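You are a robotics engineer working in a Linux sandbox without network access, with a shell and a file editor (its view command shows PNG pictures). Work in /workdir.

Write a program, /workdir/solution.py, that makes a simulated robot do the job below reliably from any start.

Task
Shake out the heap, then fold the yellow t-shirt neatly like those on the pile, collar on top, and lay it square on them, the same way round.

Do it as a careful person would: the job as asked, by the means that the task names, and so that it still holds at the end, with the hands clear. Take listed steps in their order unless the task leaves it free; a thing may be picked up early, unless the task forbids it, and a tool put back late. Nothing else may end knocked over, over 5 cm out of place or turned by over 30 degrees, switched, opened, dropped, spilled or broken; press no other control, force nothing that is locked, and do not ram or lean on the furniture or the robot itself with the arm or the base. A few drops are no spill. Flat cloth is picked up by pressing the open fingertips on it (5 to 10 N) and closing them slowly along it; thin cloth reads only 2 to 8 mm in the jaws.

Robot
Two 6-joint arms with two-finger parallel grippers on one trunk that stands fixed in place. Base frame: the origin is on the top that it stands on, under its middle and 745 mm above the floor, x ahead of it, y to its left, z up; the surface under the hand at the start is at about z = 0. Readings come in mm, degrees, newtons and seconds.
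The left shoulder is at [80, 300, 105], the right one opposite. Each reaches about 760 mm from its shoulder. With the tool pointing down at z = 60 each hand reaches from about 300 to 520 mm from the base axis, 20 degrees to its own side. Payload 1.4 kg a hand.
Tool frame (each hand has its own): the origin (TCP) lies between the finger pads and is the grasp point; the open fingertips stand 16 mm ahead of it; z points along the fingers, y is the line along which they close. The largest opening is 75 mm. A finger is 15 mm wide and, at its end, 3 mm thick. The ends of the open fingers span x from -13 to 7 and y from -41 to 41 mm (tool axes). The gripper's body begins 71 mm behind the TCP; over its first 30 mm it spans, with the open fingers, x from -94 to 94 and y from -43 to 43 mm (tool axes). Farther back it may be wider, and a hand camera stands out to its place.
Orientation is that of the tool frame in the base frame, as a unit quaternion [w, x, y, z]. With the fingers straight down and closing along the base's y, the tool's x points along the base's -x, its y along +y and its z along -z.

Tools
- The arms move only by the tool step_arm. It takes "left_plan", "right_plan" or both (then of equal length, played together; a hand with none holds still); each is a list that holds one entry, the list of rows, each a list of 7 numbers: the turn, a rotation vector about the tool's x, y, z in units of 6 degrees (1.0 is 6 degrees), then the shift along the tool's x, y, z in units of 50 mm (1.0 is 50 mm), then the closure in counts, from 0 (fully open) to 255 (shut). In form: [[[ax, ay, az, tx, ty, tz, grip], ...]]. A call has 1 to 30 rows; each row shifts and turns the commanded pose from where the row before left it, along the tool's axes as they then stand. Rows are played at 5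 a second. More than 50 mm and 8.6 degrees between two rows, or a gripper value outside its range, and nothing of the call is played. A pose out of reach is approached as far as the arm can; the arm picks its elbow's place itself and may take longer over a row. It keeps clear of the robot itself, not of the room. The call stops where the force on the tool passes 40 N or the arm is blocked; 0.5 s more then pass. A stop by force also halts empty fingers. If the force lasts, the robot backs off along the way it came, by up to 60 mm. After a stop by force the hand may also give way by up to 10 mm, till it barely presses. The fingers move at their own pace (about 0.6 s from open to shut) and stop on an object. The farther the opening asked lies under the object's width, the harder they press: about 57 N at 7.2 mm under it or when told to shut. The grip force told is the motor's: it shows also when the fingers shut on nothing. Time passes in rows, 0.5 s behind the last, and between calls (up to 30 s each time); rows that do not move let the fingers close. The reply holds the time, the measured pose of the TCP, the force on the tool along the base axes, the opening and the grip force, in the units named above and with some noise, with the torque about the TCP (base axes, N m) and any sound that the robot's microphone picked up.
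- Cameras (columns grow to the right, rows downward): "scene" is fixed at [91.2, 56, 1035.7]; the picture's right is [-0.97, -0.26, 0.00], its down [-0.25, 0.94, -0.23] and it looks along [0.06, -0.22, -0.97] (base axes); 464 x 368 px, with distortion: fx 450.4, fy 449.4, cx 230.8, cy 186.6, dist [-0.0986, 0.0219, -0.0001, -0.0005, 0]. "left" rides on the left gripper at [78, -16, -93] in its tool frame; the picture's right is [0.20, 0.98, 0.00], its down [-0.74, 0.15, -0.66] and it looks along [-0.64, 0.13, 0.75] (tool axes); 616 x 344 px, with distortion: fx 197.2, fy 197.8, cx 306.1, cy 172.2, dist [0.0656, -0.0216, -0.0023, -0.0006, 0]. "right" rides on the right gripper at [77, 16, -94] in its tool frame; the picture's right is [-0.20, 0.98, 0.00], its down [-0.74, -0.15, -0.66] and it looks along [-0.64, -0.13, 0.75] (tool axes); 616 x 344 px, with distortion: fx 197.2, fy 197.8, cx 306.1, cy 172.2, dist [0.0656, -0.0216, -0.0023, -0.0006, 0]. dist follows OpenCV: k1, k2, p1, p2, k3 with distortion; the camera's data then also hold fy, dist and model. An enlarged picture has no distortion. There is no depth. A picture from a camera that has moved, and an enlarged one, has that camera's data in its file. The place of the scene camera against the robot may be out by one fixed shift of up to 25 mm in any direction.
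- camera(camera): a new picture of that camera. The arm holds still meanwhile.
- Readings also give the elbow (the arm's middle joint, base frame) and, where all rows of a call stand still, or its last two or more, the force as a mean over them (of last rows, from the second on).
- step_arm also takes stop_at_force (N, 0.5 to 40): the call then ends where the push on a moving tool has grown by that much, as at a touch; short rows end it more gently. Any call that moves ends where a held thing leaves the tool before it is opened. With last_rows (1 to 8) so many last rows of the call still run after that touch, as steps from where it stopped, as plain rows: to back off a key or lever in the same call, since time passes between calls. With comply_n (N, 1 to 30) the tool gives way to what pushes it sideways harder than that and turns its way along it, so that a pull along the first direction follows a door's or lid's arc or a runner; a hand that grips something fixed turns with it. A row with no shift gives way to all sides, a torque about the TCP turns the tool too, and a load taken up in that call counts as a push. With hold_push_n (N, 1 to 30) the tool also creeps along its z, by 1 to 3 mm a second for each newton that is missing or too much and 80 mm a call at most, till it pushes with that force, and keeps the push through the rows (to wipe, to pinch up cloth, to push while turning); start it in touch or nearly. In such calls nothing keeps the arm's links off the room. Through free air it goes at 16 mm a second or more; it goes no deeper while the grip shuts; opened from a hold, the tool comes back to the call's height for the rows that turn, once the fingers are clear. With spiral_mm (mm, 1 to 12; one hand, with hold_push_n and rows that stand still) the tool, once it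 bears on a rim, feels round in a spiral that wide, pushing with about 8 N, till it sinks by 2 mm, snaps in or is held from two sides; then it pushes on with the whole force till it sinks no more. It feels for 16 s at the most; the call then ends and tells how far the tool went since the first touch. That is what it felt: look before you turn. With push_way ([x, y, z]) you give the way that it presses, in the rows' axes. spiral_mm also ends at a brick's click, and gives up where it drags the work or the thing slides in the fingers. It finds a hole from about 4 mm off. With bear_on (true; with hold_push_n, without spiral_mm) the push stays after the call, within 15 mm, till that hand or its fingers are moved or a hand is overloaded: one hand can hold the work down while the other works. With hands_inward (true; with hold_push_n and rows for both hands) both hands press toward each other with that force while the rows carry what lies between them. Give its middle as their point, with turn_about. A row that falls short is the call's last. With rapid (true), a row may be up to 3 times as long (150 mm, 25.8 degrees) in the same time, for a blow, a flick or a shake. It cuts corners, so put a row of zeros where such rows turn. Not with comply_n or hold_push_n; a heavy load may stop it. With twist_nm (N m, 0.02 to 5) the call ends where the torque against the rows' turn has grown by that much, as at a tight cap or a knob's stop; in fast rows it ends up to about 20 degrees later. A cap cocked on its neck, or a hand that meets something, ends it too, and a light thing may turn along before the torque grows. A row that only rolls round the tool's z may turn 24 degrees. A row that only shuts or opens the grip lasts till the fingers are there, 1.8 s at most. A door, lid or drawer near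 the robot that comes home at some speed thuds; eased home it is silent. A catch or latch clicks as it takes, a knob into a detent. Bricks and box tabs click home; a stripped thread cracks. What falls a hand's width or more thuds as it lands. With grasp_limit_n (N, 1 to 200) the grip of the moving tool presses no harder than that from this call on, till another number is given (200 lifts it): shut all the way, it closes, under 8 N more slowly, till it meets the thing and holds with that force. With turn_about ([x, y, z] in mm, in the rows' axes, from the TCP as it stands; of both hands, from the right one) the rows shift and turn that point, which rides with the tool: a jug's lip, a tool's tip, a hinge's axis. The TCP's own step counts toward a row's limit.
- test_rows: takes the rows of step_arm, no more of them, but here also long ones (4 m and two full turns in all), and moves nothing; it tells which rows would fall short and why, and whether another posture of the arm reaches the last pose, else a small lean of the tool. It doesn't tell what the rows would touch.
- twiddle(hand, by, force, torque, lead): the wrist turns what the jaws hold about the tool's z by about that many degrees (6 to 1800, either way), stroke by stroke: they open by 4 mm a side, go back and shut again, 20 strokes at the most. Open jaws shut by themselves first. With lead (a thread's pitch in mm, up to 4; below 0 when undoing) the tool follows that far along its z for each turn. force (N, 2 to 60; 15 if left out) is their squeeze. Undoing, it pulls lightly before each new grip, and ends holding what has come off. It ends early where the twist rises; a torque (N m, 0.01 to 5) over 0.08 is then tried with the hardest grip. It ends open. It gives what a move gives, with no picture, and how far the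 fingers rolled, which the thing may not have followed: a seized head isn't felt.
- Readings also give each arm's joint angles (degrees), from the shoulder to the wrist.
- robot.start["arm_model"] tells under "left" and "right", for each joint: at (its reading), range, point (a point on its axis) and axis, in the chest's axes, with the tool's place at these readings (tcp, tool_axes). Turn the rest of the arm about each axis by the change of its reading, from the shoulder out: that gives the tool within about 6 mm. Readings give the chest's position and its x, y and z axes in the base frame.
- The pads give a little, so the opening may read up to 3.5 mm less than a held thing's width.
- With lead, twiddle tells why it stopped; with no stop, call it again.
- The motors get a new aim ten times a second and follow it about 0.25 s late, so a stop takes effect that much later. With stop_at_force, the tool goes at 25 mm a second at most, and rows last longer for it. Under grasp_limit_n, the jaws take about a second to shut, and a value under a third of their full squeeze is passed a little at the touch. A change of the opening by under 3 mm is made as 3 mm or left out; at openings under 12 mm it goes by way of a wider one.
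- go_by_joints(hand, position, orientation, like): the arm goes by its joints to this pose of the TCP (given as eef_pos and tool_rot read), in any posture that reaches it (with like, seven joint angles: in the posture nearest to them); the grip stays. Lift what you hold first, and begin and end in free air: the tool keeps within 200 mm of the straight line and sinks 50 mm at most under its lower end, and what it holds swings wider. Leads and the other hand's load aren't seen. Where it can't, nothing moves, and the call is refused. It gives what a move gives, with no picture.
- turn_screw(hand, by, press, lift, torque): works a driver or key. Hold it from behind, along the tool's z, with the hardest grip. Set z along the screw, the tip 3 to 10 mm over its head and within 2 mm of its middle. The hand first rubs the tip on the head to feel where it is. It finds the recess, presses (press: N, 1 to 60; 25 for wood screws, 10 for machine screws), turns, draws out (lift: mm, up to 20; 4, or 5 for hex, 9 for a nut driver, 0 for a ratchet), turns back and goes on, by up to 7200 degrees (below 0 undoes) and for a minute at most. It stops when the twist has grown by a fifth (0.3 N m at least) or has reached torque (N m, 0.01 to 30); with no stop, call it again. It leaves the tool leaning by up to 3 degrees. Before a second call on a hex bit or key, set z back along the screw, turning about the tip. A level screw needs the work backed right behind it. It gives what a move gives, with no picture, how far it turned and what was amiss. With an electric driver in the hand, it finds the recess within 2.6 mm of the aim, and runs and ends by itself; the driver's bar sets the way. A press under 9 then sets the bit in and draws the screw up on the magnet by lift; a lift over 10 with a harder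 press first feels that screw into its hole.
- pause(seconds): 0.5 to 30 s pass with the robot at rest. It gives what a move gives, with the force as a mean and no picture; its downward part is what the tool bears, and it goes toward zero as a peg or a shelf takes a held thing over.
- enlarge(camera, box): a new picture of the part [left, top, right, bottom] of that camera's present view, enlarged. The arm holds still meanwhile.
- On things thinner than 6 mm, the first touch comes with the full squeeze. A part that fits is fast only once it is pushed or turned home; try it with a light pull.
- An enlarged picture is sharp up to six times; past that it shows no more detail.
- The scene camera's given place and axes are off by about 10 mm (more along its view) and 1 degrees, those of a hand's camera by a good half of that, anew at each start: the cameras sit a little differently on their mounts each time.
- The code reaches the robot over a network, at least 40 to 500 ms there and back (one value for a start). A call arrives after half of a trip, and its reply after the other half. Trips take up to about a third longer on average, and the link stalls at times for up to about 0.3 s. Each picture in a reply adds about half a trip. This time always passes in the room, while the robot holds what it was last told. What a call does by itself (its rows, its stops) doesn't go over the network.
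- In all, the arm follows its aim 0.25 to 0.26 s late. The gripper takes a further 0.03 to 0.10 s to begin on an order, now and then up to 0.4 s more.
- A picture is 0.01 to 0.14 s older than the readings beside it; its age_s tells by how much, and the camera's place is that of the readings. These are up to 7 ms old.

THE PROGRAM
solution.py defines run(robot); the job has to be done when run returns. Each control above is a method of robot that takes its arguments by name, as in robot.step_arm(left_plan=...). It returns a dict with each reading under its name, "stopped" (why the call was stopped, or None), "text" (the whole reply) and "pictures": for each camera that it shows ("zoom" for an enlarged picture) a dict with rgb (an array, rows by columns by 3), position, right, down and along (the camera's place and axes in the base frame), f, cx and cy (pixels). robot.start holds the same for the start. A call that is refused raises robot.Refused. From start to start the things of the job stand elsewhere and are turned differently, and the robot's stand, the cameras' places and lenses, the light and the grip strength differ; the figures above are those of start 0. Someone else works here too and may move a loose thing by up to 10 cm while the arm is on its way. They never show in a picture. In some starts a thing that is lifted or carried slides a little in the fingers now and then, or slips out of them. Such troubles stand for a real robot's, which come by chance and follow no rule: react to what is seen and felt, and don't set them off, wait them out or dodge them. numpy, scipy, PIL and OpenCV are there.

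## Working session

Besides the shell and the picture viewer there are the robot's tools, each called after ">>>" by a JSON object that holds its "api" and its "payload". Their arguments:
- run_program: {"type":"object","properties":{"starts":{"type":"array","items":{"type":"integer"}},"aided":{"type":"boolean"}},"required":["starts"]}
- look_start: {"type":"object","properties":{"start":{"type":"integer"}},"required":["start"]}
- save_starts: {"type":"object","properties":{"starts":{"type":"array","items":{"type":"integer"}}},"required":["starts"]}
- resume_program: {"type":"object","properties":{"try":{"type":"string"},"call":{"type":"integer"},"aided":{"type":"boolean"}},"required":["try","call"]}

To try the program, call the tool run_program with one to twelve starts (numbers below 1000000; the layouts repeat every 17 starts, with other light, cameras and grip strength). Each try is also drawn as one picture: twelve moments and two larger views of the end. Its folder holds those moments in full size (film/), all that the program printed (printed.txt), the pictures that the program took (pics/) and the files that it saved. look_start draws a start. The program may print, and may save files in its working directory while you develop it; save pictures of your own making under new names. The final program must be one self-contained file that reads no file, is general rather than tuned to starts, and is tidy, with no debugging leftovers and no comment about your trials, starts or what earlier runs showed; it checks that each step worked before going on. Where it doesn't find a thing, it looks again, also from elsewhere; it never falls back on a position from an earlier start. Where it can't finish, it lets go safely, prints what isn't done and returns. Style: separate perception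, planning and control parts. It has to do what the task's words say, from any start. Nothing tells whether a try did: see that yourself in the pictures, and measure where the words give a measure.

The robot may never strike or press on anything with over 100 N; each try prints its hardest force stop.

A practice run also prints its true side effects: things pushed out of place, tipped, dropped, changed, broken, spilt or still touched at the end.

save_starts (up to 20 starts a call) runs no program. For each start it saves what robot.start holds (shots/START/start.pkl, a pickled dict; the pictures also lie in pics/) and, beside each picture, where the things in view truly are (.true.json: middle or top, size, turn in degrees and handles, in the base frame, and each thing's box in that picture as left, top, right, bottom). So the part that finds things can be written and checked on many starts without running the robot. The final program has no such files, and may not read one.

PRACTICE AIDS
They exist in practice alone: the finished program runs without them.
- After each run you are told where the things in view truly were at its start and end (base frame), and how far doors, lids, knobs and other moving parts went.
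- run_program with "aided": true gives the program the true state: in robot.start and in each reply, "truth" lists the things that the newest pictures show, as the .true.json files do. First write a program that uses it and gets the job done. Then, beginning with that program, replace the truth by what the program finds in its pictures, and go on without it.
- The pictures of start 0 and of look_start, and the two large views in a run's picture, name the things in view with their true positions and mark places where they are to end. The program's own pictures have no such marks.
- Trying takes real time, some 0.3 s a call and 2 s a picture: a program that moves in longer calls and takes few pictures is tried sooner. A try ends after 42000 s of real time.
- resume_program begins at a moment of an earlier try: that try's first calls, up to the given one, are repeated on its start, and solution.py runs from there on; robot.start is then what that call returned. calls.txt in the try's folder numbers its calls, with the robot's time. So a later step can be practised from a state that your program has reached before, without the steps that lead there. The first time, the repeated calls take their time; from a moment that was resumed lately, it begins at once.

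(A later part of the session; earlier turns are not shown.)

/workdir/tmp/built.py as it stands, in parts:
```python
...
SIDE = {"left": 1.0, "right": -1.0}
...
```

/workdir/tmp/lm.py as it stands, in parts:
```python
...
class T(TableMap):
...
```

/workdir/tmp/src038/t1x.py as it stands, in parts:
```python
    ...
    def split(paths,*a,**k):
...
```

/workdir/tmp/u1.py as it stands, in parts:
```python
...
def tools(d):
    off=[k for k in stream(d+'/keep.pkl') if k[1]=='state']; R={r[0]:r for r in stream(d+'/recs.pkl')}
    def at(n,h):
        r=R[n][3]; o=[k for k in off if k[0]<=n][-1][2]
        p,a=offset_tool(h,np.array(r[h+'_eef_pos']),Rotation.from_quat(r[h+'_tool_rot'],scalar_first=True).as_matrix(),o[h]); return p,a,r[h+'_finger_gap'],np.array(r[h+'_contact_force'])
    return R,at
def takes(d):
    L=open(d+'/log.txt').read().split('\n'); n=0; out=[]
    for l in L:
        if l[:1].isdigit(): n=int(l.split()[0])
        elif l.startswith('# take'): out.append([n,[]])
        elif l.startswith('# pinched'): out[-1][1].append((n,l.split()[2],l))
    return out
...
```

```bash
cd /workdir/tmp; cat s5.py; cat fake.py; python u4.py 038 174,173,178 3; python q1.py 038 172,174,177,186,173,176 0.6
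```

```text
from lm import *
import i_plans
from i_plans import *
now={h:park_pose(h) for h in SIDE}
C=Cell(); C.open_side=1
def show(F,P,w):
    g,c,p,_=w; o=''
    for h in sorted(c,key=lambda h:-F.local(c[h][:2])[1]):
        e=p[h][-1]
        o+=' | %s skew %4.0f lean %s -> %4.0f lean %s'%(h[0],wrap(c[h][3]+90-F.heading,180),turned(c[h][4:],-F.heading).round(),wrap(e[3]+90-P.heading,180),turned(e[4:],-P.heading-180).round())
    return o
if __name__=='__main__':
  F=Frame(np.array([305,-115]),-87,FOLDED_MIDDLE); c=synth(FOLDED,F)
  for span in (135,150):
    for hd,x,y in ((-4,415,140),(10,415,150),(20,415,160),(20,385,160),(30,400,170)):
      for lim in (45,9,0):
        P=C.pile=Frame([x,y],hd,FOLDED_MIDDLE); M=stacking(c,F,P,span); M[0][0].slack=(-lim,27)
        w=next(carries(C,now,M,45),None)
        print(span,hd,x,lim,w and '%.1f'%C.last_cost+show(F,P,w),flush=True)
import sys,os,pickle,json,time,importlib.util,numpy as np
from scipy.spatial.transform import Rotation
class Fake:
    class Refused(Exception): pass
    def __init__(s,n):
        n=n if os.path.exists(f'/workdir/shots/{n}') else n%17
        s.start=pickle.load(open(f'/workdir/shots/{n}/start.pkl','rb')); s.start['truth']=json.load(open(f'/workdir/shots/{n}/pics/000_scene.true.json'))['things']; s.r=dict(s.start); s.r['text']=''
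    def step_arm(s,rapid=False,**kw):
        s.r=dict(s.r); s.r['pictures']={}; s.r['stopped']=None
        for h in ('left','right'):
            if h+'_plan' not in kw: continue
            p=np.array(s.r[h+'_eef_pos']);R=Rotation.from_quat(s.r[h+'_tool_rot'],scalar_first=True); rows=np.array(kw[h+'_plan'][0]); assert len(rows)<=30
            for w in rows:
                assert np.linalg.norm(w[:3])*6<=8.6*(3 if rapid else 1) and np.linalg.norm(w[3:6])<=(3 if rapid else 1),w
                p=p+R.apply(w[3:6]*50);R=R*Rotation.from_rotvec(w[:3]*6,degrees=True)
            if 'stop_at_force' in kw and (p+R.apply([0,0,16]))[2]<0: p[2]-=(p+R.apply([0,0,16]))[2]-1; s.r['stopped']='stopped in row 3'
            s.r[h+'_eef_pos']=p.tolist();s.r[h+'_tool_rot']=R.as_quat(scalar_first=True).tolist();s.r[h+'_finger_gap']=max(5,round(75*(1-w[6]/255),1))
            s.r[h+'_contact_force']=[0,0,max(0,3*(-(p+R.apply([0,0,16]))[2]))]
        s.r['time_s']=round(s.r['time_s']+0.6+0.2*len(rows),1); return s.r
    def go_by_joints(s,**k): return s.r
    def pause(s,seconds): return s.r
    def camera(s,camera): return dict(text='',stopped=None,truth=s.start['truth'],pictures={camera:s.start['pictures'][camera]})
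    def enlarge(s,camera,box): return dict(text='',stopped=None,truth=s.start['truth'],pictures={'zoom':s.start['pictures'][camera]})
if __name__=='__main__':
    sp=importlib.util.spec_from_file_location('sol','/workdir/solution.py');m=importlib.util.module_from_spec(sp);sp.loader.exec_module(m)
    for n in map(int,sys.argv[1:]):
        d=f'/workdir/tmp/f_start{n}';os.system('rm -rf '+d);os.makedirs(d,exist_ok=True);os.chdir(d);f=Fake(n);t=time.time()
        so=sys.stdout;sys.stdout=open('out.txt','w');m.run(f);sys.stdout=so
        L=open('log.txt').read(); print(n,'sim',f.r['time_s'],'cpu',round(time.time()-t,1),[l.strip()[:110] for l in L.strip().split('\n') if 'solution.py' in l or 'Error' in l or 'etback' in l])
== 038 174 34 rows; end [array([ 6.,  2., 18.]), array([-1.,  1., -1.])] [5.2, 5.5]
  0 [307. -45.   2.] hd   93 span 124  | l twist    4 cant   -6 tilt  -51 | r twist   -9 cant  -15 tilt   -4
  3 [306. -58.  58.] hd   96 span 115  | l twist   -2 cant  -12 tilt  -53 | r twist   -9 cant   13 tilt   -2
  6 [306. -74. 103.] hd   99 span 124  | l twist   -3 cant  -12 tilt  -47 | r twist   -7 cant   49 tilt   -6
  9 [310. -92. 166.] hd  100 span 138  | l twist   -5 cant  -14 tilt  -43 | r twist   10 cant   65 tilt  -24
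 12 [ 312. -111.  265.] hd   97 span 147  | l twist   -5 cant  -20 tilt  -39 | r twist   28 cant   52 tilt  -37
 15 [368. -26. 262.] hd   76 span 149  | l twist    3 cant    2 tilt  -42 | r twist    4 cant   85 tilt    1
 18 [424.  54. 256.] hd   56 span 156  | l twist    6 cant   15 tilt  -37 | r twist  -18 cant   61 tilt   26
 21 [484. 133. 251.] hd   41 span 163  | l twist    2 cant   17 tilt  -36 | r twist  -16 cant   53 tilt   27
 24 [546. 212. 250.] hd   27 span 163  | l twist   -3 cant   19 tilt  -38 | r twist  -15 cant   58 tilt   20
 27 [512. 200. 180.] hd   26 span 154  | l twist   -1 cant   24 tilt  -36 | r twist   -9 cant   43 tilt   26
 30 [421. 173. 119.] hd   25 span 143  | l twist   -3 cant   29 tilt  -33 | r twist   -9 cant   44 tilt   29
 -1 [344. 148.  62.] hd   24 span 136  | l twist   -3 cant   35 tilt  -31 | r twist    0 cant   44 tilt   21
== 038 173 34 rows; end [array([7., 6., 5.]), array([ 7.,  2., -3.])] [4.2, 4.2]
  0 [316. -46.   2.] hd   92 span 135  | l twist    8 cant   -4 tilt  -50 | r twist   -4 cant  -15 tilt   -6
  3 [313. -58.  60.] hd   95 span 131  | l twist    5 cant   -5 tilt  -47 | r twist   -5 cant   14 tilt    1
  6 [312. -74. 108.] hd   97 span 138  | l twist    2 cant   -6 tilt  -45 | r twist   -5 cant   52 tilt   -1
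  9 [311. -91. 164.] hd   97 span 145  | l twist    1 cant   -6 tilt  -44 | r twist   10 cant   70 tilt  -17
 12 [ 309. -111.  263.] hd   96 span 146  | l twist   -6 cant  -18 tilt  -42 | r twist   23 cant   65 tilt  -24
 15 [361. -29. 261.] hd   74 span 144  | l twist    1 cant    2 tilt  -44 | r twist    3 cant   80 tilt    6
 18 [413.  50. 260.] hd   54 span 143  | l twist    1 cant    5 tilt  -45 | r twist  -21 cant   57 tilt   32
 21 [468. 128. 258.] hd   35 span 144  | l twist   -1 cant    8 tilt  -47 | r twist  -14 cant   42 tilt   44
 24 [526. 207. 257.] hd   17 span 148  | l twist   -1 cant   12 tilt  -51 | r twist   -4 cant   49 tilt   31
 27 [502. 195. 191.] hd   17 span 151  | l twist   -2 cant   12 tilt  -53 | r twist   16 cant   48 tilt    4
 30 [402. 165. 127.] hd   14 span 146  | l twist   -1 cant   16 tilt  -53 | r twist   25 cant   30 tilt   -4
 -1 [324. 142.  69.] hd   14 span 142  | l twist   -2 cant   18 tilt  -52 | r twist   30 cant   28 tilt  -15
== 038 178 26 rows; end [array([-2., -4., -7.]), array([ 0.,  2., -2.])] [5.3, 7.0]
  0 [404.  -8.   2.] hd   12 span 123  | l twist  -11 cant    1 tilt  -43 | r twist    0 cant   16 tilt   11
  3 [427. -11.  77.] hd   15 span 119  | l twist   -2 cant    3 tilt  -75 | r twist   -3 cant   17 tilt    5
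  6 [466.  -7. 180.] hd   10 span 136  | l twist    3 cant    2 tilt  -81 | r twist    0 cant   20 tilt    4
  9 [456. -33. 262.] hd    8 span 141  | l twist   -2 cant   -1 tilt  -72 | r twist   -0 cant   29 tilt    7
 12 [ 372. -121.  261.] hd    7 span 140  | l twist  -11 cant   -4 tilt  -65 | r twist    3 cant   28 tilt   -2
 15 [ 289. -208.  261.] hd    6 span 137  | l twist  -17 cant   -3 tilt  -57 | r twist    6 cant   30 tilt   -6
 18 [ 265. -236.  209.] hd    5 span 133  | l twist  -15 cant   -3 tilt  -67 | r twist    5 cant   24 tilt   -8
 21 [ 358. -220.  157.] hd    4 span 135  | l twist   -5 cant   -4 tilt  -85 | r twist    2 cant   18 tilt   -5
 24 [ 450. -205.   94.] hd    4 span 136  | l twist    6 cant   -6 tilt  -74 | r twist   -1 cant   19 tilt   -4
 -1 [ 475. -201.   79.] hd    4 span 136  | l twist    6 cant   -6 tilt  -74 | r twist   -2 cant   19 tilt   -4
```

View /workdir/tmp/a.png

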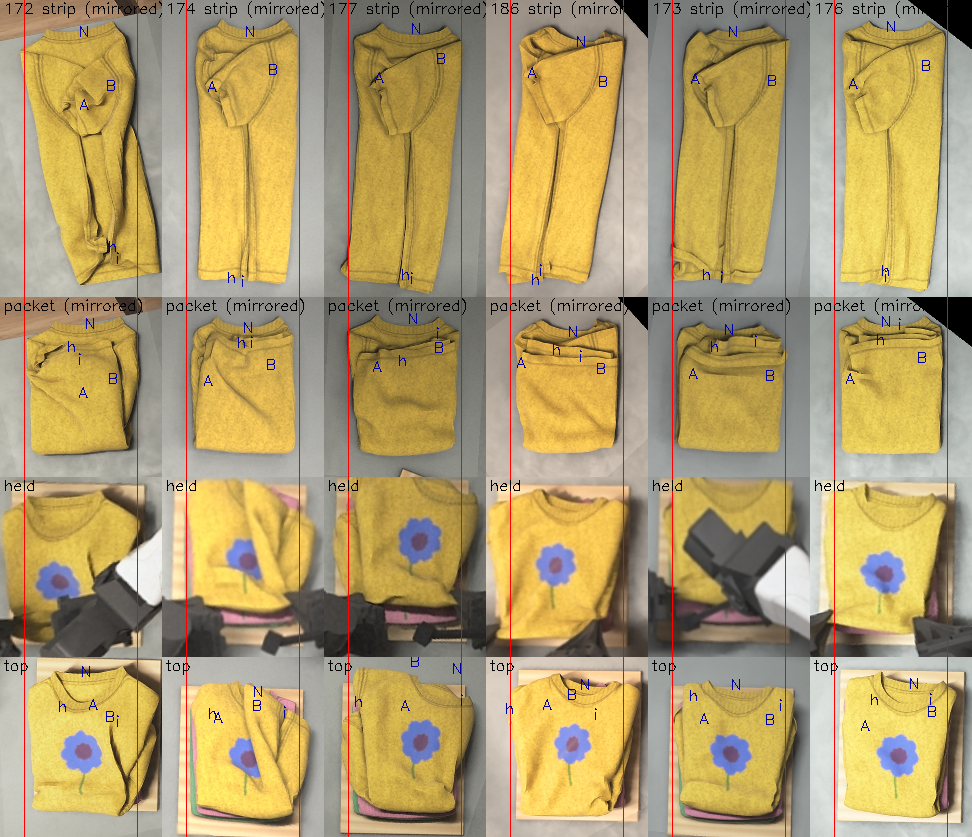

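```bash
cd /workdir/tmp; cat u1.py | head -40; cat > v1.py <<'E'
# v1.py RUN starts : change of each hand's tilt/twist from the pinch, along T1 (measured start, commanded rows)
from u1 import *
def rowsof(run,s):
    d=f'/workdir/runs/{run}_start{s}'; R,at=tools(d); T=[t for t in takes(d) if t[1] and ' Scoop 48' in t[1][0][2]][-1]; n=T[1][-1][0]
    ns=[k for k in range(n+1,n+14) if R[k][1]=='step_arm' and 'left_plan' in R[k][2] and 'right_plan' in R[k][2] and R[k][2]['left_plan'][0][-1][6]==255]
    P={h:[at(n,h)[:2]] for h in SIDE}
    for k in ns:
        for h in SIDE:
            for w in np.array(R[k][2][h+'_plan'][0]):
                p,a=P[h][-1]; P[h].append((p+a@w[3:6]*50,a@Rotation.from_rotvec(w[:3]*6,degrees=True).as_matrix()))
    return P,[at(n,h)[2] for h in SIDE],[at(ns[-1],h)[2] for h in SIDE]
if __name__=='__main__':
  for s in sys.argv[2].split(','):
    run=sys.argv[1]
    if '/' in s: run,s=s.split('/')
    try: P,g0,g1=rowsof(run,s)
    except Exception as e: print(run,s,'--'); continue
    tips={h:np.array([p+16*a[:,2] for p,a in P[h]]) for h in SIDE}; e=tips['left']-tips['right']; span=np.linalg.norm(e,axis=1); e/=span[:,None]
    z=(tips['left']+tips['right'])[:,2]/2; top=np.flatnonzero(z>z.max()-22); ks=[top[0],top[-1],(top[-1]+len(z))//2,len(z)-1]
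    o='%s %s span %3.0f>%s gap %s'%(run,s,span[0],'/'.join('%3.0f'%span[k] for k in ks[1:]),g0)
    for h in SIDE:
        ridge=P[h][0][1].T@e[0]; o+=' |%s'%h[0]
        for k in ks:
            a=P[h][k][1]; r=a@ridge; y=a[:,1]; nrm=np.cross(e[k],[0,0,1]); y=y*np.sign(y@(np.cos(.5)*nrm+np.sin(.5)*np.array([0,0,1])))
            inplane=np.degrees(np.arcsin(np.cross(r,e[k])@y)); out=np.degrees(np.arcsin(e[k]@y)-np.arcsin(r@y))
            o+=' %4.0f,%3.0f'%(inplane,out)
    print(o)
E
python v1.py 038 173,176,179,184,174,177,186,178,181,185,172,037/156,037/157,037/159,037/160,037/162,037/167,037/169,037/153,037/154,037/158,037/165; python p7.py 038
```

```text
# u1.py RUN starts KIND(h2|t1) [scale] : finger tracks of the first pinch on the map before it
from lm import *
from c_reach import *
from scipy.spatial.transform import Rotation
sc=float(sys.argv[4]) if len(sys.argv)>4 else 2.2; ims=[]
def tools(d):
    off=[k for k in stream(d+'/keep.pkl') if k[1]=='state']; R={r[0]:r for r in stream(d+'/recs.pkl')}
    def at(n,h):
        r=R[n][3]; o=[k for k in off if k[0]<=n][-1][2]
        p,a=offset_tool(h,np.array(r[h+'_eef_pos']),Rotation.from_quat(r[h+'_tool_rot'],scalar_first=True).as_matrix(),o[h]); return p,a,r[h+'_finger_gap'],np.array(r[h+'_contact_force'])
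    return R,at
def takes(d):
    L=open(d+'/log.txt').read().split('\n'); n=0; out=[]
    for l in L:
        if l[:1].isdigit(): n=int(l.split()[0])
        elif l.startswith('# take'): out.append([n,[]])
        elif l.startswith('# pinched'): out[-1][1].append((n,l.split()[2],l))
    return out
if __name__=='__main__':
  for s in sys.argv[2].split(','):
    s,k=(s+':0').split(':')[:2]; run=sys.argv[1]
    if '/' in s: run,s=s.split('/')
    d=f'/workdir/runs/{run}_start{s}'; R,at=tools(d); M=stream(d+'/maps.pkl')
    T=[t for t in takes(d) if any(x in t[1][0][2] for x in dict(h2=('SlantScoop',' Scoop 45'),t1=(' Scoop 48',))[sys.argv[3]])][int(k)]
    m=[m for m in M if int(m[0][4:7])<=T[0] and m[0][8:-4] in('side','tuck','half')][-1]; t=load(d+'/'+m[0])
    c=np.mean([at(T[1][0][0],h)[0][:2] for h in SIDE],0).round().astype(int); x0,x1,y0,y1=c[0]-115,c[0]+115,c[1]-80,c[1]+80
    if side_of(int(s))<0: x0,x1,y0,y1=c[0]-80,c[0]+80,c[1]-115,c[1]+115
    im=cv2.resize(np.ascontiguousarray(t.rgb[x0+140:x1+140,y0+900:y1+900][::-1,::-1,::-1]),None,fx=sc,fy=sc,interpolation=cv2.INTER_CUBIC)
    px=lambda p:(int((y1-p[1]-.5)*sc),int((x1-p[0]-.5)*sc)); txt=[f'{run} {s}']
    for h in SIDE:
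        ends=[p for p in T[1] if p[1]==h]; n0=T[0]
        for j,(n1,_,l) in enumerate(ends):
            ns=[n for n in range(n0+1,n1+1) if R[n][1]=='step_arm' and h+'_plan' in R[n][2]]; n0=n1; o=''
            for n in ns:
                p,a,g,F=at(n,h); tips=[np.array([p+16*a[:,2]+sg*(g/2)*a[:,1]+x*a[:,0] for x in(-10,5)]) for sg in(1,-1)]
                if min(q[:,2].min() for q in tips)>14: continue
                tips.sort(key=lambda q:-lookup(Cloth([t]).inside,q.mean(0)[:2]) if 0 else 0)
                for q in tips: cv2.line(im,px(q[0]),px(q[1]),((0,0,255),(255,0,0))[j],2 if n==n1 else 1); cv2.circle(im,px(q[q[:,2].argmin()]),2,((0,0,255),(255,0,0))[j],-1)
                o+=' [g%.0f z%.0f/%.0f F%.0f]'%(g,tips[0][:,2].min(),tips[1][:,2].min(),F[2])
            txt.append(h[0]+' '+l.split('gap')[1].split()[0]); print(s,h[0],o,l[l.index('lag'):])
038 173 span 135>148/149/142 gap [4.7, 6.2] |l   -8,-13    1, -9    3, -9    2,-10 |r   19, 27  -36,  0   -1, 27   10, 34
038 176 span 120>137/131/132 gap [7.4, 6.8] |l   -9, -6   -5, 16   -6, 20   -6, 23 |r   25, 24  -36,  2  -37,  8  -23, 20
038 179 span 115>117/118/115 gap [6.0, 6.8] |l  -13,-16    3, 13    2,  7   -3, 10 |r   40, 32  -33, 26    0, 49    9, 62
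038 184 span 118>136/129/128 gap [6.2, 6.4] |l  -14, -8  -15,  9  -17, 10  -18, 12 |r   28, 21  -32,  1  -35,  5  -22, 13
038 174 span 124>163/146/136 gap [5.5, 8.9] |l  -12, -9  -13, -6  -17, -6  -20, -6 |r   33, 37  -24, -7  -33, -1  -24,  9
038 177 span 129>161/153/144 gap [3.3, 4.7] |l  -14,-22    4,  5   -4,  6  -10,  5 |r   25, 20  -25,  6  -25, 11  -14, 14
038 186 span 143>126/149/169 gap [4.8, 5.0] |l  -11,-19   -5,-15   -3,-17   -2,-19 |r   11, 12  -21, 11    2, 27   18, 36
038 178 span 123>136/135/136 gap [6.2, 7.3] |l   60, 13   64, -8   45,  6   31, 17 |r    5, -1   19,  7   17,  1   15, -2
038 181 span 123>158/142/130 gap [6.1, 7.0] |l   60, 26   69, 21   45, 19   22,  8 |r    5,-11   13,-27    3,-36   -1,-43
038 185 span 130>143/135/131 gap [4.6, 3.0] |l   65, -4   49,-23   27, -1   14, 12 |r    7,-11    4,-32  -13,-37  -18,-41
038 172 span 131>150/137/136 gap [3.0, 5.3] |l   59, 19   46, 30   35, 18    4,  3 |r    2, -8    5,-25   -6,-32   -9,-41
037 156 span 110>140/133/121 gap [5.1, 5.6] |l   -3, -3    5,  9    6,  6   -1,  5 |r   17, 67  -47, 50  -16, 80  -11, 96
037 157 span 133>155/142/127 gap [6.0, 7.2] |l   -0,-10    1,-10    2, -9   -0,-10 |r   14,  1   -6, 22   -8, 35   -9, 41
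037 159 span 128>146/142/141 gap [6.4, 4.3] |l   -1,  1   12, 35    7, 35    7, 41 |r   12, 43  -17, 41   -9, 61    7, 75
037 160 span 128>145/153/152 gap [7.6, 7.4] |l   -7,-28   21, -9   18, -9   13,-13 |r   26, 42  -39, 34    3, 59   19, 76
037 162 span 127>153/146/138 gap [8.4, 7.8] |l  -17, -2   -3, 23   -1, 27   -1, 34 |r   24,  1   -8, 21   -8, 33   -5, 43
037 167 span 127>148/141/131 gap [4.7, 7.0] |l  -17,-10  -12,  6  -13,  7  -15,  4 |r   29, 13  -20, 22  -17, 46  -17, 50
037 169 span 133>139/140/141 gap [3.4, 6.2] |l  -18,-14  -29,  2  -25,  2  -21, -0 |r   21, -3  -31,  5  -32, 28  -27, 32
037 153 span 130>142/140/144 gap [5.8, 7.7] |l   60, 15   53, 32   37, 25    5,  8 |r    3,-13   -1,-24   -6,-29  -12,-37
037 154 span 128>133/134/138 gap [5.3, 7.1] |l   60, 19   63,-15   29, 11   28, 15 |r    4, -1   16, -6   12, -9   11,-15
037 158 span 127>153/142/138 gap [5.2, 7.3] |l   64, 16   65, 22   41, 20   15, 10 |r    7,-14   20,-25    3,-32   -1,-37
037 165 span 130>136/138/141 gap [4.0, 7.6] |l   65, 10   56, 10   36, -4   11,-19 |r   10,-21   -4,-45  -11,-47  -17,-52
038 172 R fold   4 collar  17 right  34 left  -4 size [250. 219.]
038 178 R fold  17 collar -11 right -16 left  -2 size [235. 171.]
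038 181 R fold  14 collar -18 right  -7 left  -1 size [225. 181.]
038 185 R fold   3 collar  19 right  12 left -22 size [251. 180.]
038 173 L fold   3 collar  -7 right  18 left   3 size [225. 210.]
038 174 L fold  10 collar  -7 right  17 left   9 size [232. 215.]
038 176 L fold   7 collar   9 right  12 left -11 size [245. 190.]
038 177 L fold  -3 collar  15 right  21 left  13 size [242. 223.]
038 179 L fold  16 collar -11 right  15 left  10 size [234. 214.]
038 184 L fold   5 collar  -6 right  20 left -20 size [229. 189.]
038 186 L fold   8 collar  11 right  26 left   5 size [247. 220.]
```

View /workdir/tmp/a.png

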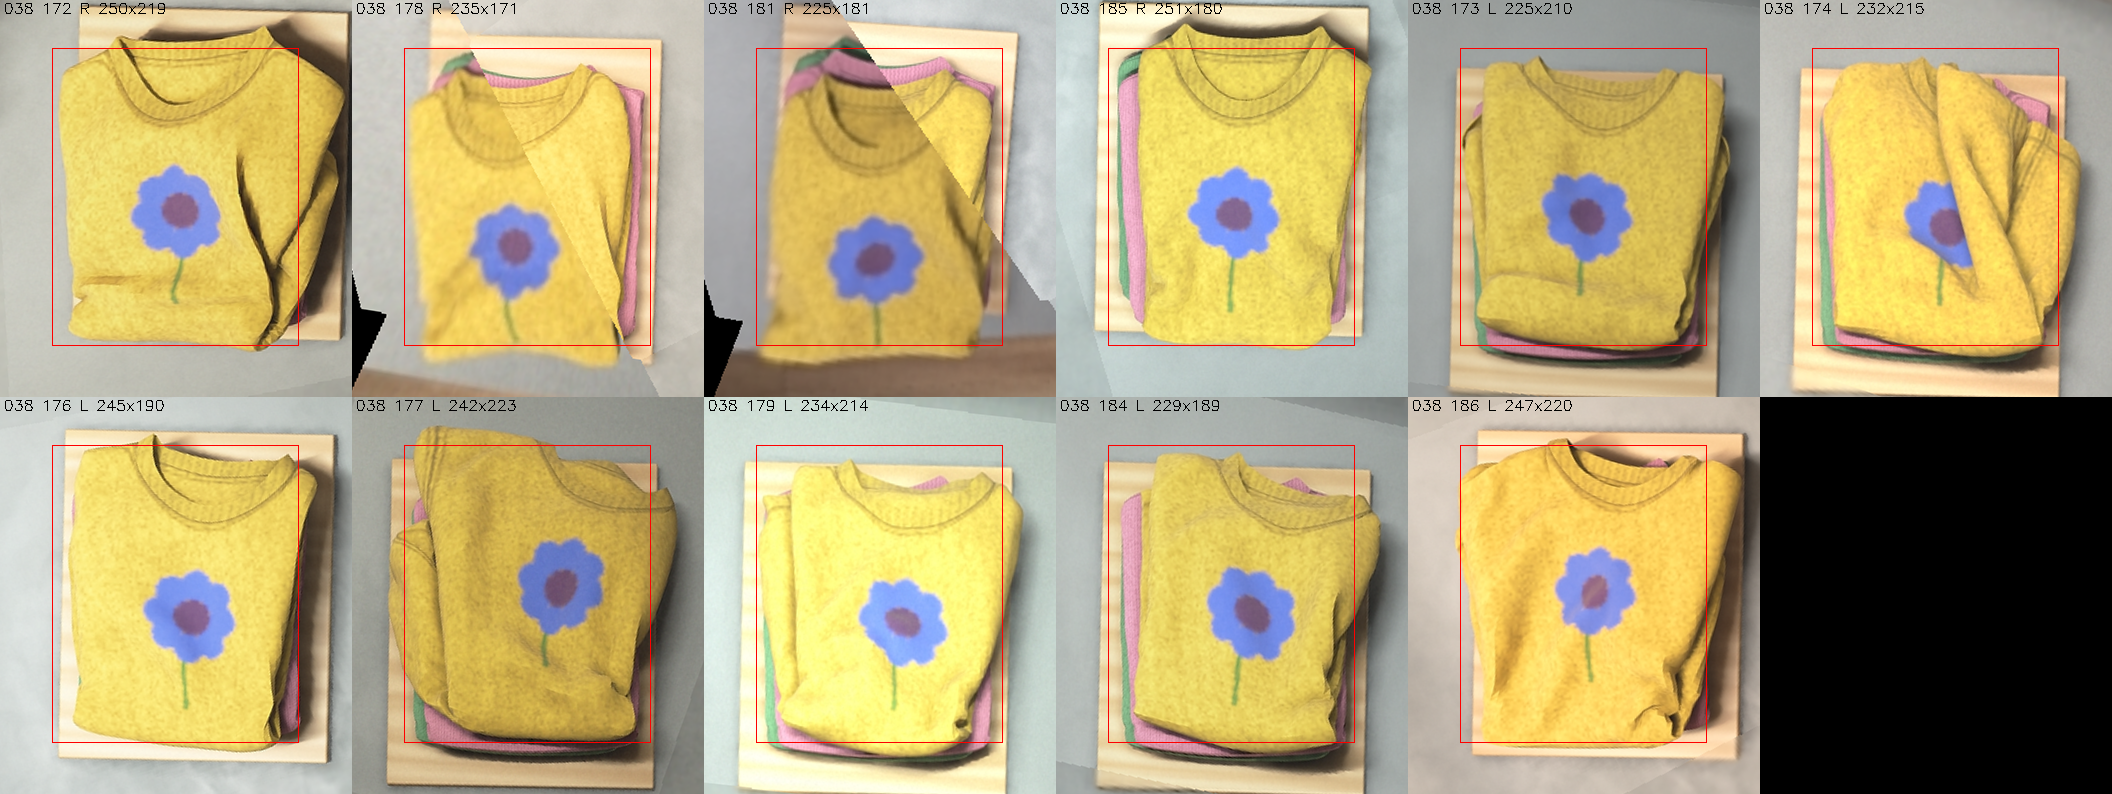

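```bash
cd /workdir; cat src/e_arms.py; cat src/dev.py; cd tmp; cat > v2.py <<'E'
from u1 import *
for s in sys.argv[2].split(','):
    run=sys.argv[1]
    if '/' in s: run,s=s.split('/')
    d=f'/workdir/runs/{run}_start{s}'; R,at=tools(d); T=[t for t in takes(d) if t[1] and ' Scoop 48' in t[1][0][2]][-1]; n=T[1][-1][0]
    ns=[k for k in range(n+1,n+14) if R[k][1]=='step_arm' and 'left_plan' in R[k][2] and 'right_plan' in R[k][2] and R[k][2]['left_plan'][0][-1][6]==255]
    print(run,s,' || '.join('%d: '%len(R[k][2]['left_plan'][0])+' '.join(str((at(k,h)[0]+16*at(k,h)[1][:,2]).round().astype(int).tolist()) for h in SIDE) for k in [n]+ns))
E
python v2.py 038 173,176,179,184,174,177,186,178,181,185,172; grep -h "^# take\|^# goal\|^# pile " ../runs/038_start174/log.txt | tail -4 | cut -c1-400
```

```text
from c_reach import *
# =============================================================================
# Control: the arms
# =============================================================================


class Arms:
    """Keeps the commanded poses of both hands and plays planned paths."""

    def __init__(self, robot):
        self.robot = robot
        self.cell = Cell()
        self.reading = robot.start
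        self.aim = {hand: self.read(hand) for hand in SIDE}
        self.now = {hand: self.true_pose(hand, self.aim[hand], 0.0) for hand in SIDE}
        self.opening = {hand: OPEN for hand in SIDE}
        self.way_back = {}

    def read(self, hand):
        """The TCP and the tool's axes as the motors tell them."""
        return (np.array(self.reading[hand + "_eef_pos"]),
                Rotation.from_quat(self.reading[hand + "_tool_rot"], scalar_first=True).as_matrix())

    def true_pose(self, hand, tool, near_spin):
        return pose_from_axes(*offset_tool(hand, *tool, self.cell.offsets[hand]), near_spin)

    def measured(self, hand):
        return self.true_pose(hand, self.read(hand), self.now[hand][3])

    def set_offsets(self, offsets):
        self.cell.offsets = offsets
        self.now = {hand: self.true_pose(hand, self.aim[hand], self.now[hand][3]) for hand in SIDE}

    def gap(self, hand):
        return self.reading[hand + "_finger_gap"]

    def holds(self, hand):
        return self.opening[hand] == 0 and self.gap(hand) >= EMPTY_GAP

    def force(self, hand):
        return np.array(self.reading[hand + "_contact_force"])

    def move(self, keys, pace=70.0, firm=(), opening=None, turn_pace=20.0, **options):
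        """Moves the hands through their key poses, `pace` mm a row."""
        paths = self.cell.rows(self.now, keys, firm, pace, turn_pace)
        if paths is None:
            raise NoWay(f"no clear path for the {' and '.join(keys)} hand")
        self.play(paths, opening, **options)

    def play(self, paths, opening=None, **options):
        """Plays paths that begin at the present poses; `opening` gives a hand one opening, or one a row."""
        count = len(next(iter(paths.values()))) - 1
        gaps = {hand: np.broadcast_to((opening or {}).get(hand, self.opening[hand]), count) for hand in paths}
        done, restarts, holding = 0, 0, list(filter(self.holds, paths))
        while done < count:
            part = {hand: np.vstack([self.now[hand], path[done + 1:done + 25]]) for hand, path in paths.items()}
            played, trouble = self.send(part, {hand: gaps[hand][done:done + 24] for hand in paths}, options)
            done += played
            self.way_back = {hand: np.vstack([self.now[hand], path[max(done - 1, 0)::-1]]) for hand, path in paths.items()}
            if any(self.opening[hand] == 0 and not self.holds(hand) for hand in holding):
                raise Slipped("the shirt slipped from the fingers")
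            if trouble and "left the tool" in trouble and restarts < 5:
                restarts += 1
            elif trouble and "stop_at_force" in options:
                return
            elif trouble and "out of reach" in trouble and restarts < 5:
                restarts, done = restarts + 1, done + 1
            elif trouble:
                if "blocked" in trouble:
                    self.send({hand: path[:3] for hand, path in self.way_back.items()},
                              {hand: np.full(2, self.opening[hand]) for hand in paths}, {})
                raise (Bumped if "force" in trouble or "blocked" in trouble else Setback)(trouble)

    def send(self, paths, gaps, options):
        """One call of step_arm: gives the number of rows that were played in full, and what cut it short."""
        cuts = np.ceil(spacing(paths, 140.0, 18.0) * 0.8 + 1e-6)
        for path in paths.values():
            turns = Rotation.from_matrix(tool_axes(path))
            cuts = np.maximum.reduce([cuts, np.ceil(np.degrees((turns[:-1].inv() * turns[1:]).magnitude()) / 23.5),
                                      np.ceil(np.linalg.norm(np.diff(path[:, :3], axis=0), axis=1) / 140.0)])
        cuts = cuts[np.cumsum(cuts) <= 30]
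        ticks = np.interp(np.arange(cuts.sum() + 1), np.r_[0, np.cumsum(cuts)], np.arange(len(cuts) + 1))
        rows, aims = {}, {}
        for hand, path in paths.items():
            path = resample(path, ticks)
            points, axes = offset_tool(hand, path[:, :3], tool_axes(path), -self.cell.offsets[hand])
            points[0], axes[0] = self.aim[hand]
            aims[hand], turns = (points[-1], axes[-1]), Rotation.from_matrix(axes)
            rows[hand] = np.c_[(turns[:-1].inv() * turns[1:]).as_rotvec(degrees=True) / 6.0,
                               turns[:-1].inv().apply(np.diff(points, axis=0)) / 50.0,
                               np.round(255 * (1 - np.clip(gaps[hand][ticks[:-1].astype(int)] / OPEN, 0, 1)))]
        every = np.vstack(list(rows.values()))
        if np.linalg.norm(every[:, :3], axis=1).max() > 1.42 or np.linalg.norm(every[:, 3:6], axis=1).max() > 0.99:
            options = dict(options, rapid=True)
        self.reading = self.robot.step_arm(**{hand + "_plan": [part.tolist()] for hand, part in rows.items()}, **options)
        short = [line for line in self.reading["text"].splitlines() if "out of reach" in line]
        trouble = self.reading["stopped"] or (short[0] if short else None)
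        played = len(cuts)
        if trouble:
            row = re.search(r"row (\d+)", trouble)
            played = int(ticks[min(int(row.group(1)), len(ticks) - 1) - 1]) if row else played - 1
        for hand, path in paths.items():
            self.aim[hand] = self.read(hand) if trouble else aims[hand]
            self.now[hand] = self.measured(hand) if trouble else path[played].copy()
            self.opening[hand] = float(gaps[hand][min(played, len(cuts) - 1)])
        return played, trouble

    def grip(self, opening, **options):
        self.play({hand: np.tile(self.now[hand], (2, 1)) for hand in opening}, opening, **options)

    def settle(self, hand):
        """Sets the robot's aim to the pose kept here, from which it has crept while pushing."""
        tcp, axes = self.aim[hand]
        try:
            self.reading = self.robot.go_by_joints(
                hand=hand, position=tcp.tolist(), orientation=Rotation.from_matrix(axes).as_quat(scalar_first=True).tolist(),
                like=self.reading[hand + "_joint angles"])
        except self.robot.Refused as refusal:
            self.robot.note('refused', refusal)  # DEV
            self.aim[hand] = (self.read(hand)[0], axes)
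            self.now[hand] = self.true_pose(hand, self.aim[hand], self.now[hand][3])
import os,time,json,pickle,sys,traceback
import numpy as np
np.set_printoptions(precision=1,suppress=True,linewidth=220)
def start_no():
    import re
    return int(re.search(r'start(\d+)',os.getcwd()).group(1))
class Log:
    """wraps robot: logs every call to log.txt"""
    def __init__(s,robot):
        s._r=robot; s.start=robot.start; s.Refused=robot.Refused; s.t0=time.time(); s.n=0; s.f=open('log.txt','w'); s.truth=robot.start.get('truth'); s.recs=open('recs.pkl','wb')
    def note(s,*a):
        print('#',*a,file=s.f,flush=True)
    def keep(s,*a):
        with open('keep.pkl','ab') as f: pickle.dump((s.n,)+a,f)
    def show(s,name,rgb,marks=(),lines=()):
        import cv2
        name=name or s.name
        im=np.ascontiguousarray(rgb[120:,420:1380][::-1,::-1,::-1]); cv2.imwrite(f'map_{s.n:03d}_{name}.png',im)
        with open('maps.pkl','ab') as f: pickle.dump((f'map_{s.n:03d}_{name}.png',marks,lines,s.truth),f)
    probing=False; name='x'; stage='0'
    def trace(s): s.note(traceback.format_exc())
    def job(s,J):
        import b_sight
        s.scene_probe=lambda name: s.show('p'+s.stage,b_sight.TableMap([J.station.scene()]).rgb); dry(J)
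    def things(s): return things(s)
    def close_ups(s,J,name='above'):
        import cv2,j_job as j
        c=J.pile.place(j.FOLDED_MIDDLE); h=J.pile_hand
        try:
            v=J.station.view_from_above(h,c,125.); s.keep('view',name,vars(v))
            cv2.imwrite(f'probe_6_{name}.jpg',v.rgb[...,::-1]); name=='above' and J.station.stand_clear(h)
        except j.Setback: pass
    def probe(s,name,hands,scene=False):
        if not s.probing or s.stage=='1': return
        import cv2
        for h in hands:
            im=s.camera(camera=h)['pictures'][h]['rgb']; cv2.imwrite(f'probe_{s.stage}_{name}_{h}.jpg',im[...,::-1])
        if scene: s.scene_probe(name)
    def __getattr__(s,name):
        fn=getattr(s._r,name)
        def call(**kw):
            r=fn(**kw); s.n+=1
            o=f"{s.n} {name} real={time.time()-s.t0:.0f} t={r.get('time_s')} "+' '.join(f'{k}={len(v[0]) if k.endswith("plan") else v}' for k,v in kw.items())
            for h in ('left','right'):
                if h+'_plan' in kw and h+'_eef_pos' in r:
                    o+=f" | {h[0]} {np.round(r[h+'_eef_pos'],1).tolist()} F={np.round(r[h+'_contact_force']).astype(int).tolist()} gap={r[h+'_finger_gap']}"
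            if r.get('stopped'): o+=' STOP '+r['stopped'][:90]
            ex=[l for l in r['text'].split('\n') if not l.startswith(('left_','right_','left joints','right joints','hardest','stops so','chest','time_s','taken','stopped')) and 'times' not in l]
            if ex: o+=' TEXT '+'; '.join(ex)
            if r.get('truth') and r.get('pictures'):
                s.truth=r['truth']
                for t in r['truth']:
                    if 'yellow' in t['name']: o+=f" TRUE own={np.array(t['own_corners']).astype(int).tolist()} neck={np.array(t['neck']).astype(int).tolist()} open={t['lies_open']} top={t['top_z']}"
            print(o,file=s.f,flush=True)
            pickle.dump((s.n,name,kw,{k:v for k,v in r.items() if k!='pictures'}),s.recs); s.recs.flush()
            return r
        return call
    def shirt(s):
        return [t for t in s.truth if 'yellow' in t['name']][0]
def guarded(fn):
    def run(robot):
        r=Log(robot)
        try: fn(r)
        except Exception: r.note(traceback.format_exc())
        print(' '*2500)
    return run
def stream(f):
    f=open(f,'rb'); o=[]
    while True:
        try:o.append(pickle.load(f))
        except EOFError: return o
def dry(J):
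    """in a dry run, the looks give a made-up shirt near the expected place"""
    if 'tmp' not in os.getcwd(): return
    sys.path.insert(0,'/workdir/tmp'); import lm,j_job as j
    rng=np.random.default_rng(start_no()); g=lm.side_of(start_no())
    t=[t for t in J.station.robot.start['truth'] if 'pink' in t['name']] or [dict(centre=[55,583],yaw=-104)]; home=j.Frame(np.array(t[0]['centre'][:2]),t[0]['yaw']+90,j.FOLDED_MIDDLE)
    flips=[0]
    def jog(F,k=1): return j.Frame(F.place([200,0])+rng.normal(0,8*k,2),F.heading+rng.normal(0,2.5*k),[200,0])
    def locate(points,guess,*a):
        name=J.station.robot.name; J.shape=points; flips[0]+=name=='flank'
        J.station.park(); J.frame=jog(guess,.2 if a else 1); J.cloth=lm.synth(j.pattern() if name=='flank' else j.pattern(end=295) if points is j.SKIRT else points if np.ptp(points[:,0])<350 else j.pattern([k for k in (1,-1) if (points[:,1]*k).max()<120]),J.frame,name=='hem' and (g>0)^(flips[0]%2==1)); J.station.robot.note('located',name); J.fit=.95; return .95
    def see_top(place):
        abs(place[1])<380 and J.station.stand_clear(J.pile_hand); (abs(place[1])>380 or start_no()%2) and J.station.view_from_above(J.pile_hand,place); return lm.synth(j.FOLDED,jog(J.pile,.3) if J.pile else home,True)
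    J.station.robot.scene_probe=lambda n:0; j.match=lambda c,p,guess,*a:(jog(guess,.4),.9); j.find_skirt=lambda c,f:f
    J.locate=locate; J.see_top=see_top; j.Cloth.has_left=lambda *a:False; j.Calibration.add_survey=lambda *a:0
    import f_station; j.patch_in=f_station.patch_in=lambda v,*a:(2e4*(v.position[1]*g>0),home.place(j.FOLDED_MIDDLE))
def things(robot):
    return [(t['name'][7:10],*t['centre'][:2],t.get('yaw',t.get('top_z'))) for t in robot.truth or []]
038 173 4: [248, -48, 5] [384, -44, 0] || 24: [521, 268, 250] [554, 138, 254] || 9: [314, 217, 70] [348, 75, 69]
038 176 4: [258, -58, 9] [377, -45, 2] || 24: [523, 265, 230] [560, 147, 231] || 8: [319, 188, 73] [357, 66, 73]
038 179 4: [251, -51, 5] [364, -29, 0] || 24: [540, 236, 233] [545, 118, 234] || 8: [326, 213, 72] [325, 93, 77]
038 184 4: [250, -62, 6] [368, -60, 0] || 24: [522, 277, 251] [555, 159, 251] || 9: [317, 210, 72] [352, 91, 76]
038 174 3: [245, -49, 6] [369, -42, -2] || 24: [527, 279, 247] [572, 155, 254] || 9: [322, 211, 71] [370, 89, 70]
038 177 4: [253, -55, 9] [381, -57, 0] || 24: [509, 272, 252] [554, 142, 250] || 9: [307, 200, 69] [357, 67, 68]
038 186 4: [247, -22, 3] [388, -50, -4] || 24: [490, 271, 247] [546, 137, 253] || 10: [299, 231, 72] [350, 90, 74]
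038 178 4: [391, 53, 3] [417, -68, 0] || 24: [444, -141, 98] [455, -272, 84] || 1: [468, -138, 80] [479, -266, 67]
038 181 4: [395, 30, 6] [376, -91, 2] || 24: [439, -205, 92] [429, -337, 87] || 1: [462, -206, 75] [451, -337, 70]
# pile [ 91.5 579.1] -3.7 0.94 35147.0 [294.  -0.] [('t-s', 303.0, -101.0, 59.0), ('pin', 76.0, 579.0, -92.0), ('gre', 86.0, 580.0, -95.0), ('oar', 81.0, 583.0, -93.0)]
# goal [413.6 165.7] 19.48498953532325
# pile [421.  175.7] 18.5 0.96 35922.0 [293.    0.4] [('t-s', 303.0, -101.0, 59.0), ('pin', 411.0, 184.0, -70.0), ('gre', 415.0, 193.0, -73.0), ('oar', 407.0, 190.0, -72.0)]
# take {'left': array([227.9, -47.1,  14.8,  12.9,  46.1,  -4.3]), 'right': array([373.4, -34.8,  15.8,  -5.1,   2.7, -14.8])} {'left': array([305.9, 224.1,  79.3, -80.5,  52. , -19.7]), 'right': array([357.5,  69.6,  79.4, -53.5,  31.4,  38.2])}Traceback (most recent call last):
  File "/workdir/tmp/v2.py", line 7, in <module>
    print(run,s,' || '.join('%d: '%len(R[k][2]['left_plan'][0])+' '.join(str((at(k,h)[0]+16*at(k,h)[1][:,2]).round().astype(int).tolist()) for h in SIDE) for k in [n]+ns))
                ~~~~~~~~~~~^^^^^^^^^^^^^^^^^^^^^^^^^^^^^^^^^^^^^^^^^^^^^^^^^^^^^^^^^^^^^^^^^^^^^^^^^^^^^^^^^^^^^^^^^^^^^^^^^^^^^^^^^^^^^^^^^^^^^^^^^^^^^^^^^^^^^^^^^^^^^^^
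  File "/workdir/tmp/v2.py", line 7, in <genexpr>
    print(run,s,' || '.join('%d: '%len(R[k][2]['left_plan'][0])+' '.join(str((at(k,h)[0]+16*at(k,h)[1][:,2]).round().astype(int).tolist()) for h in SIDE) for k in [n]+ns))
                                       ~~~~~~~^^^^^^^^^^^^^
KeyError: 'left_plan'
```

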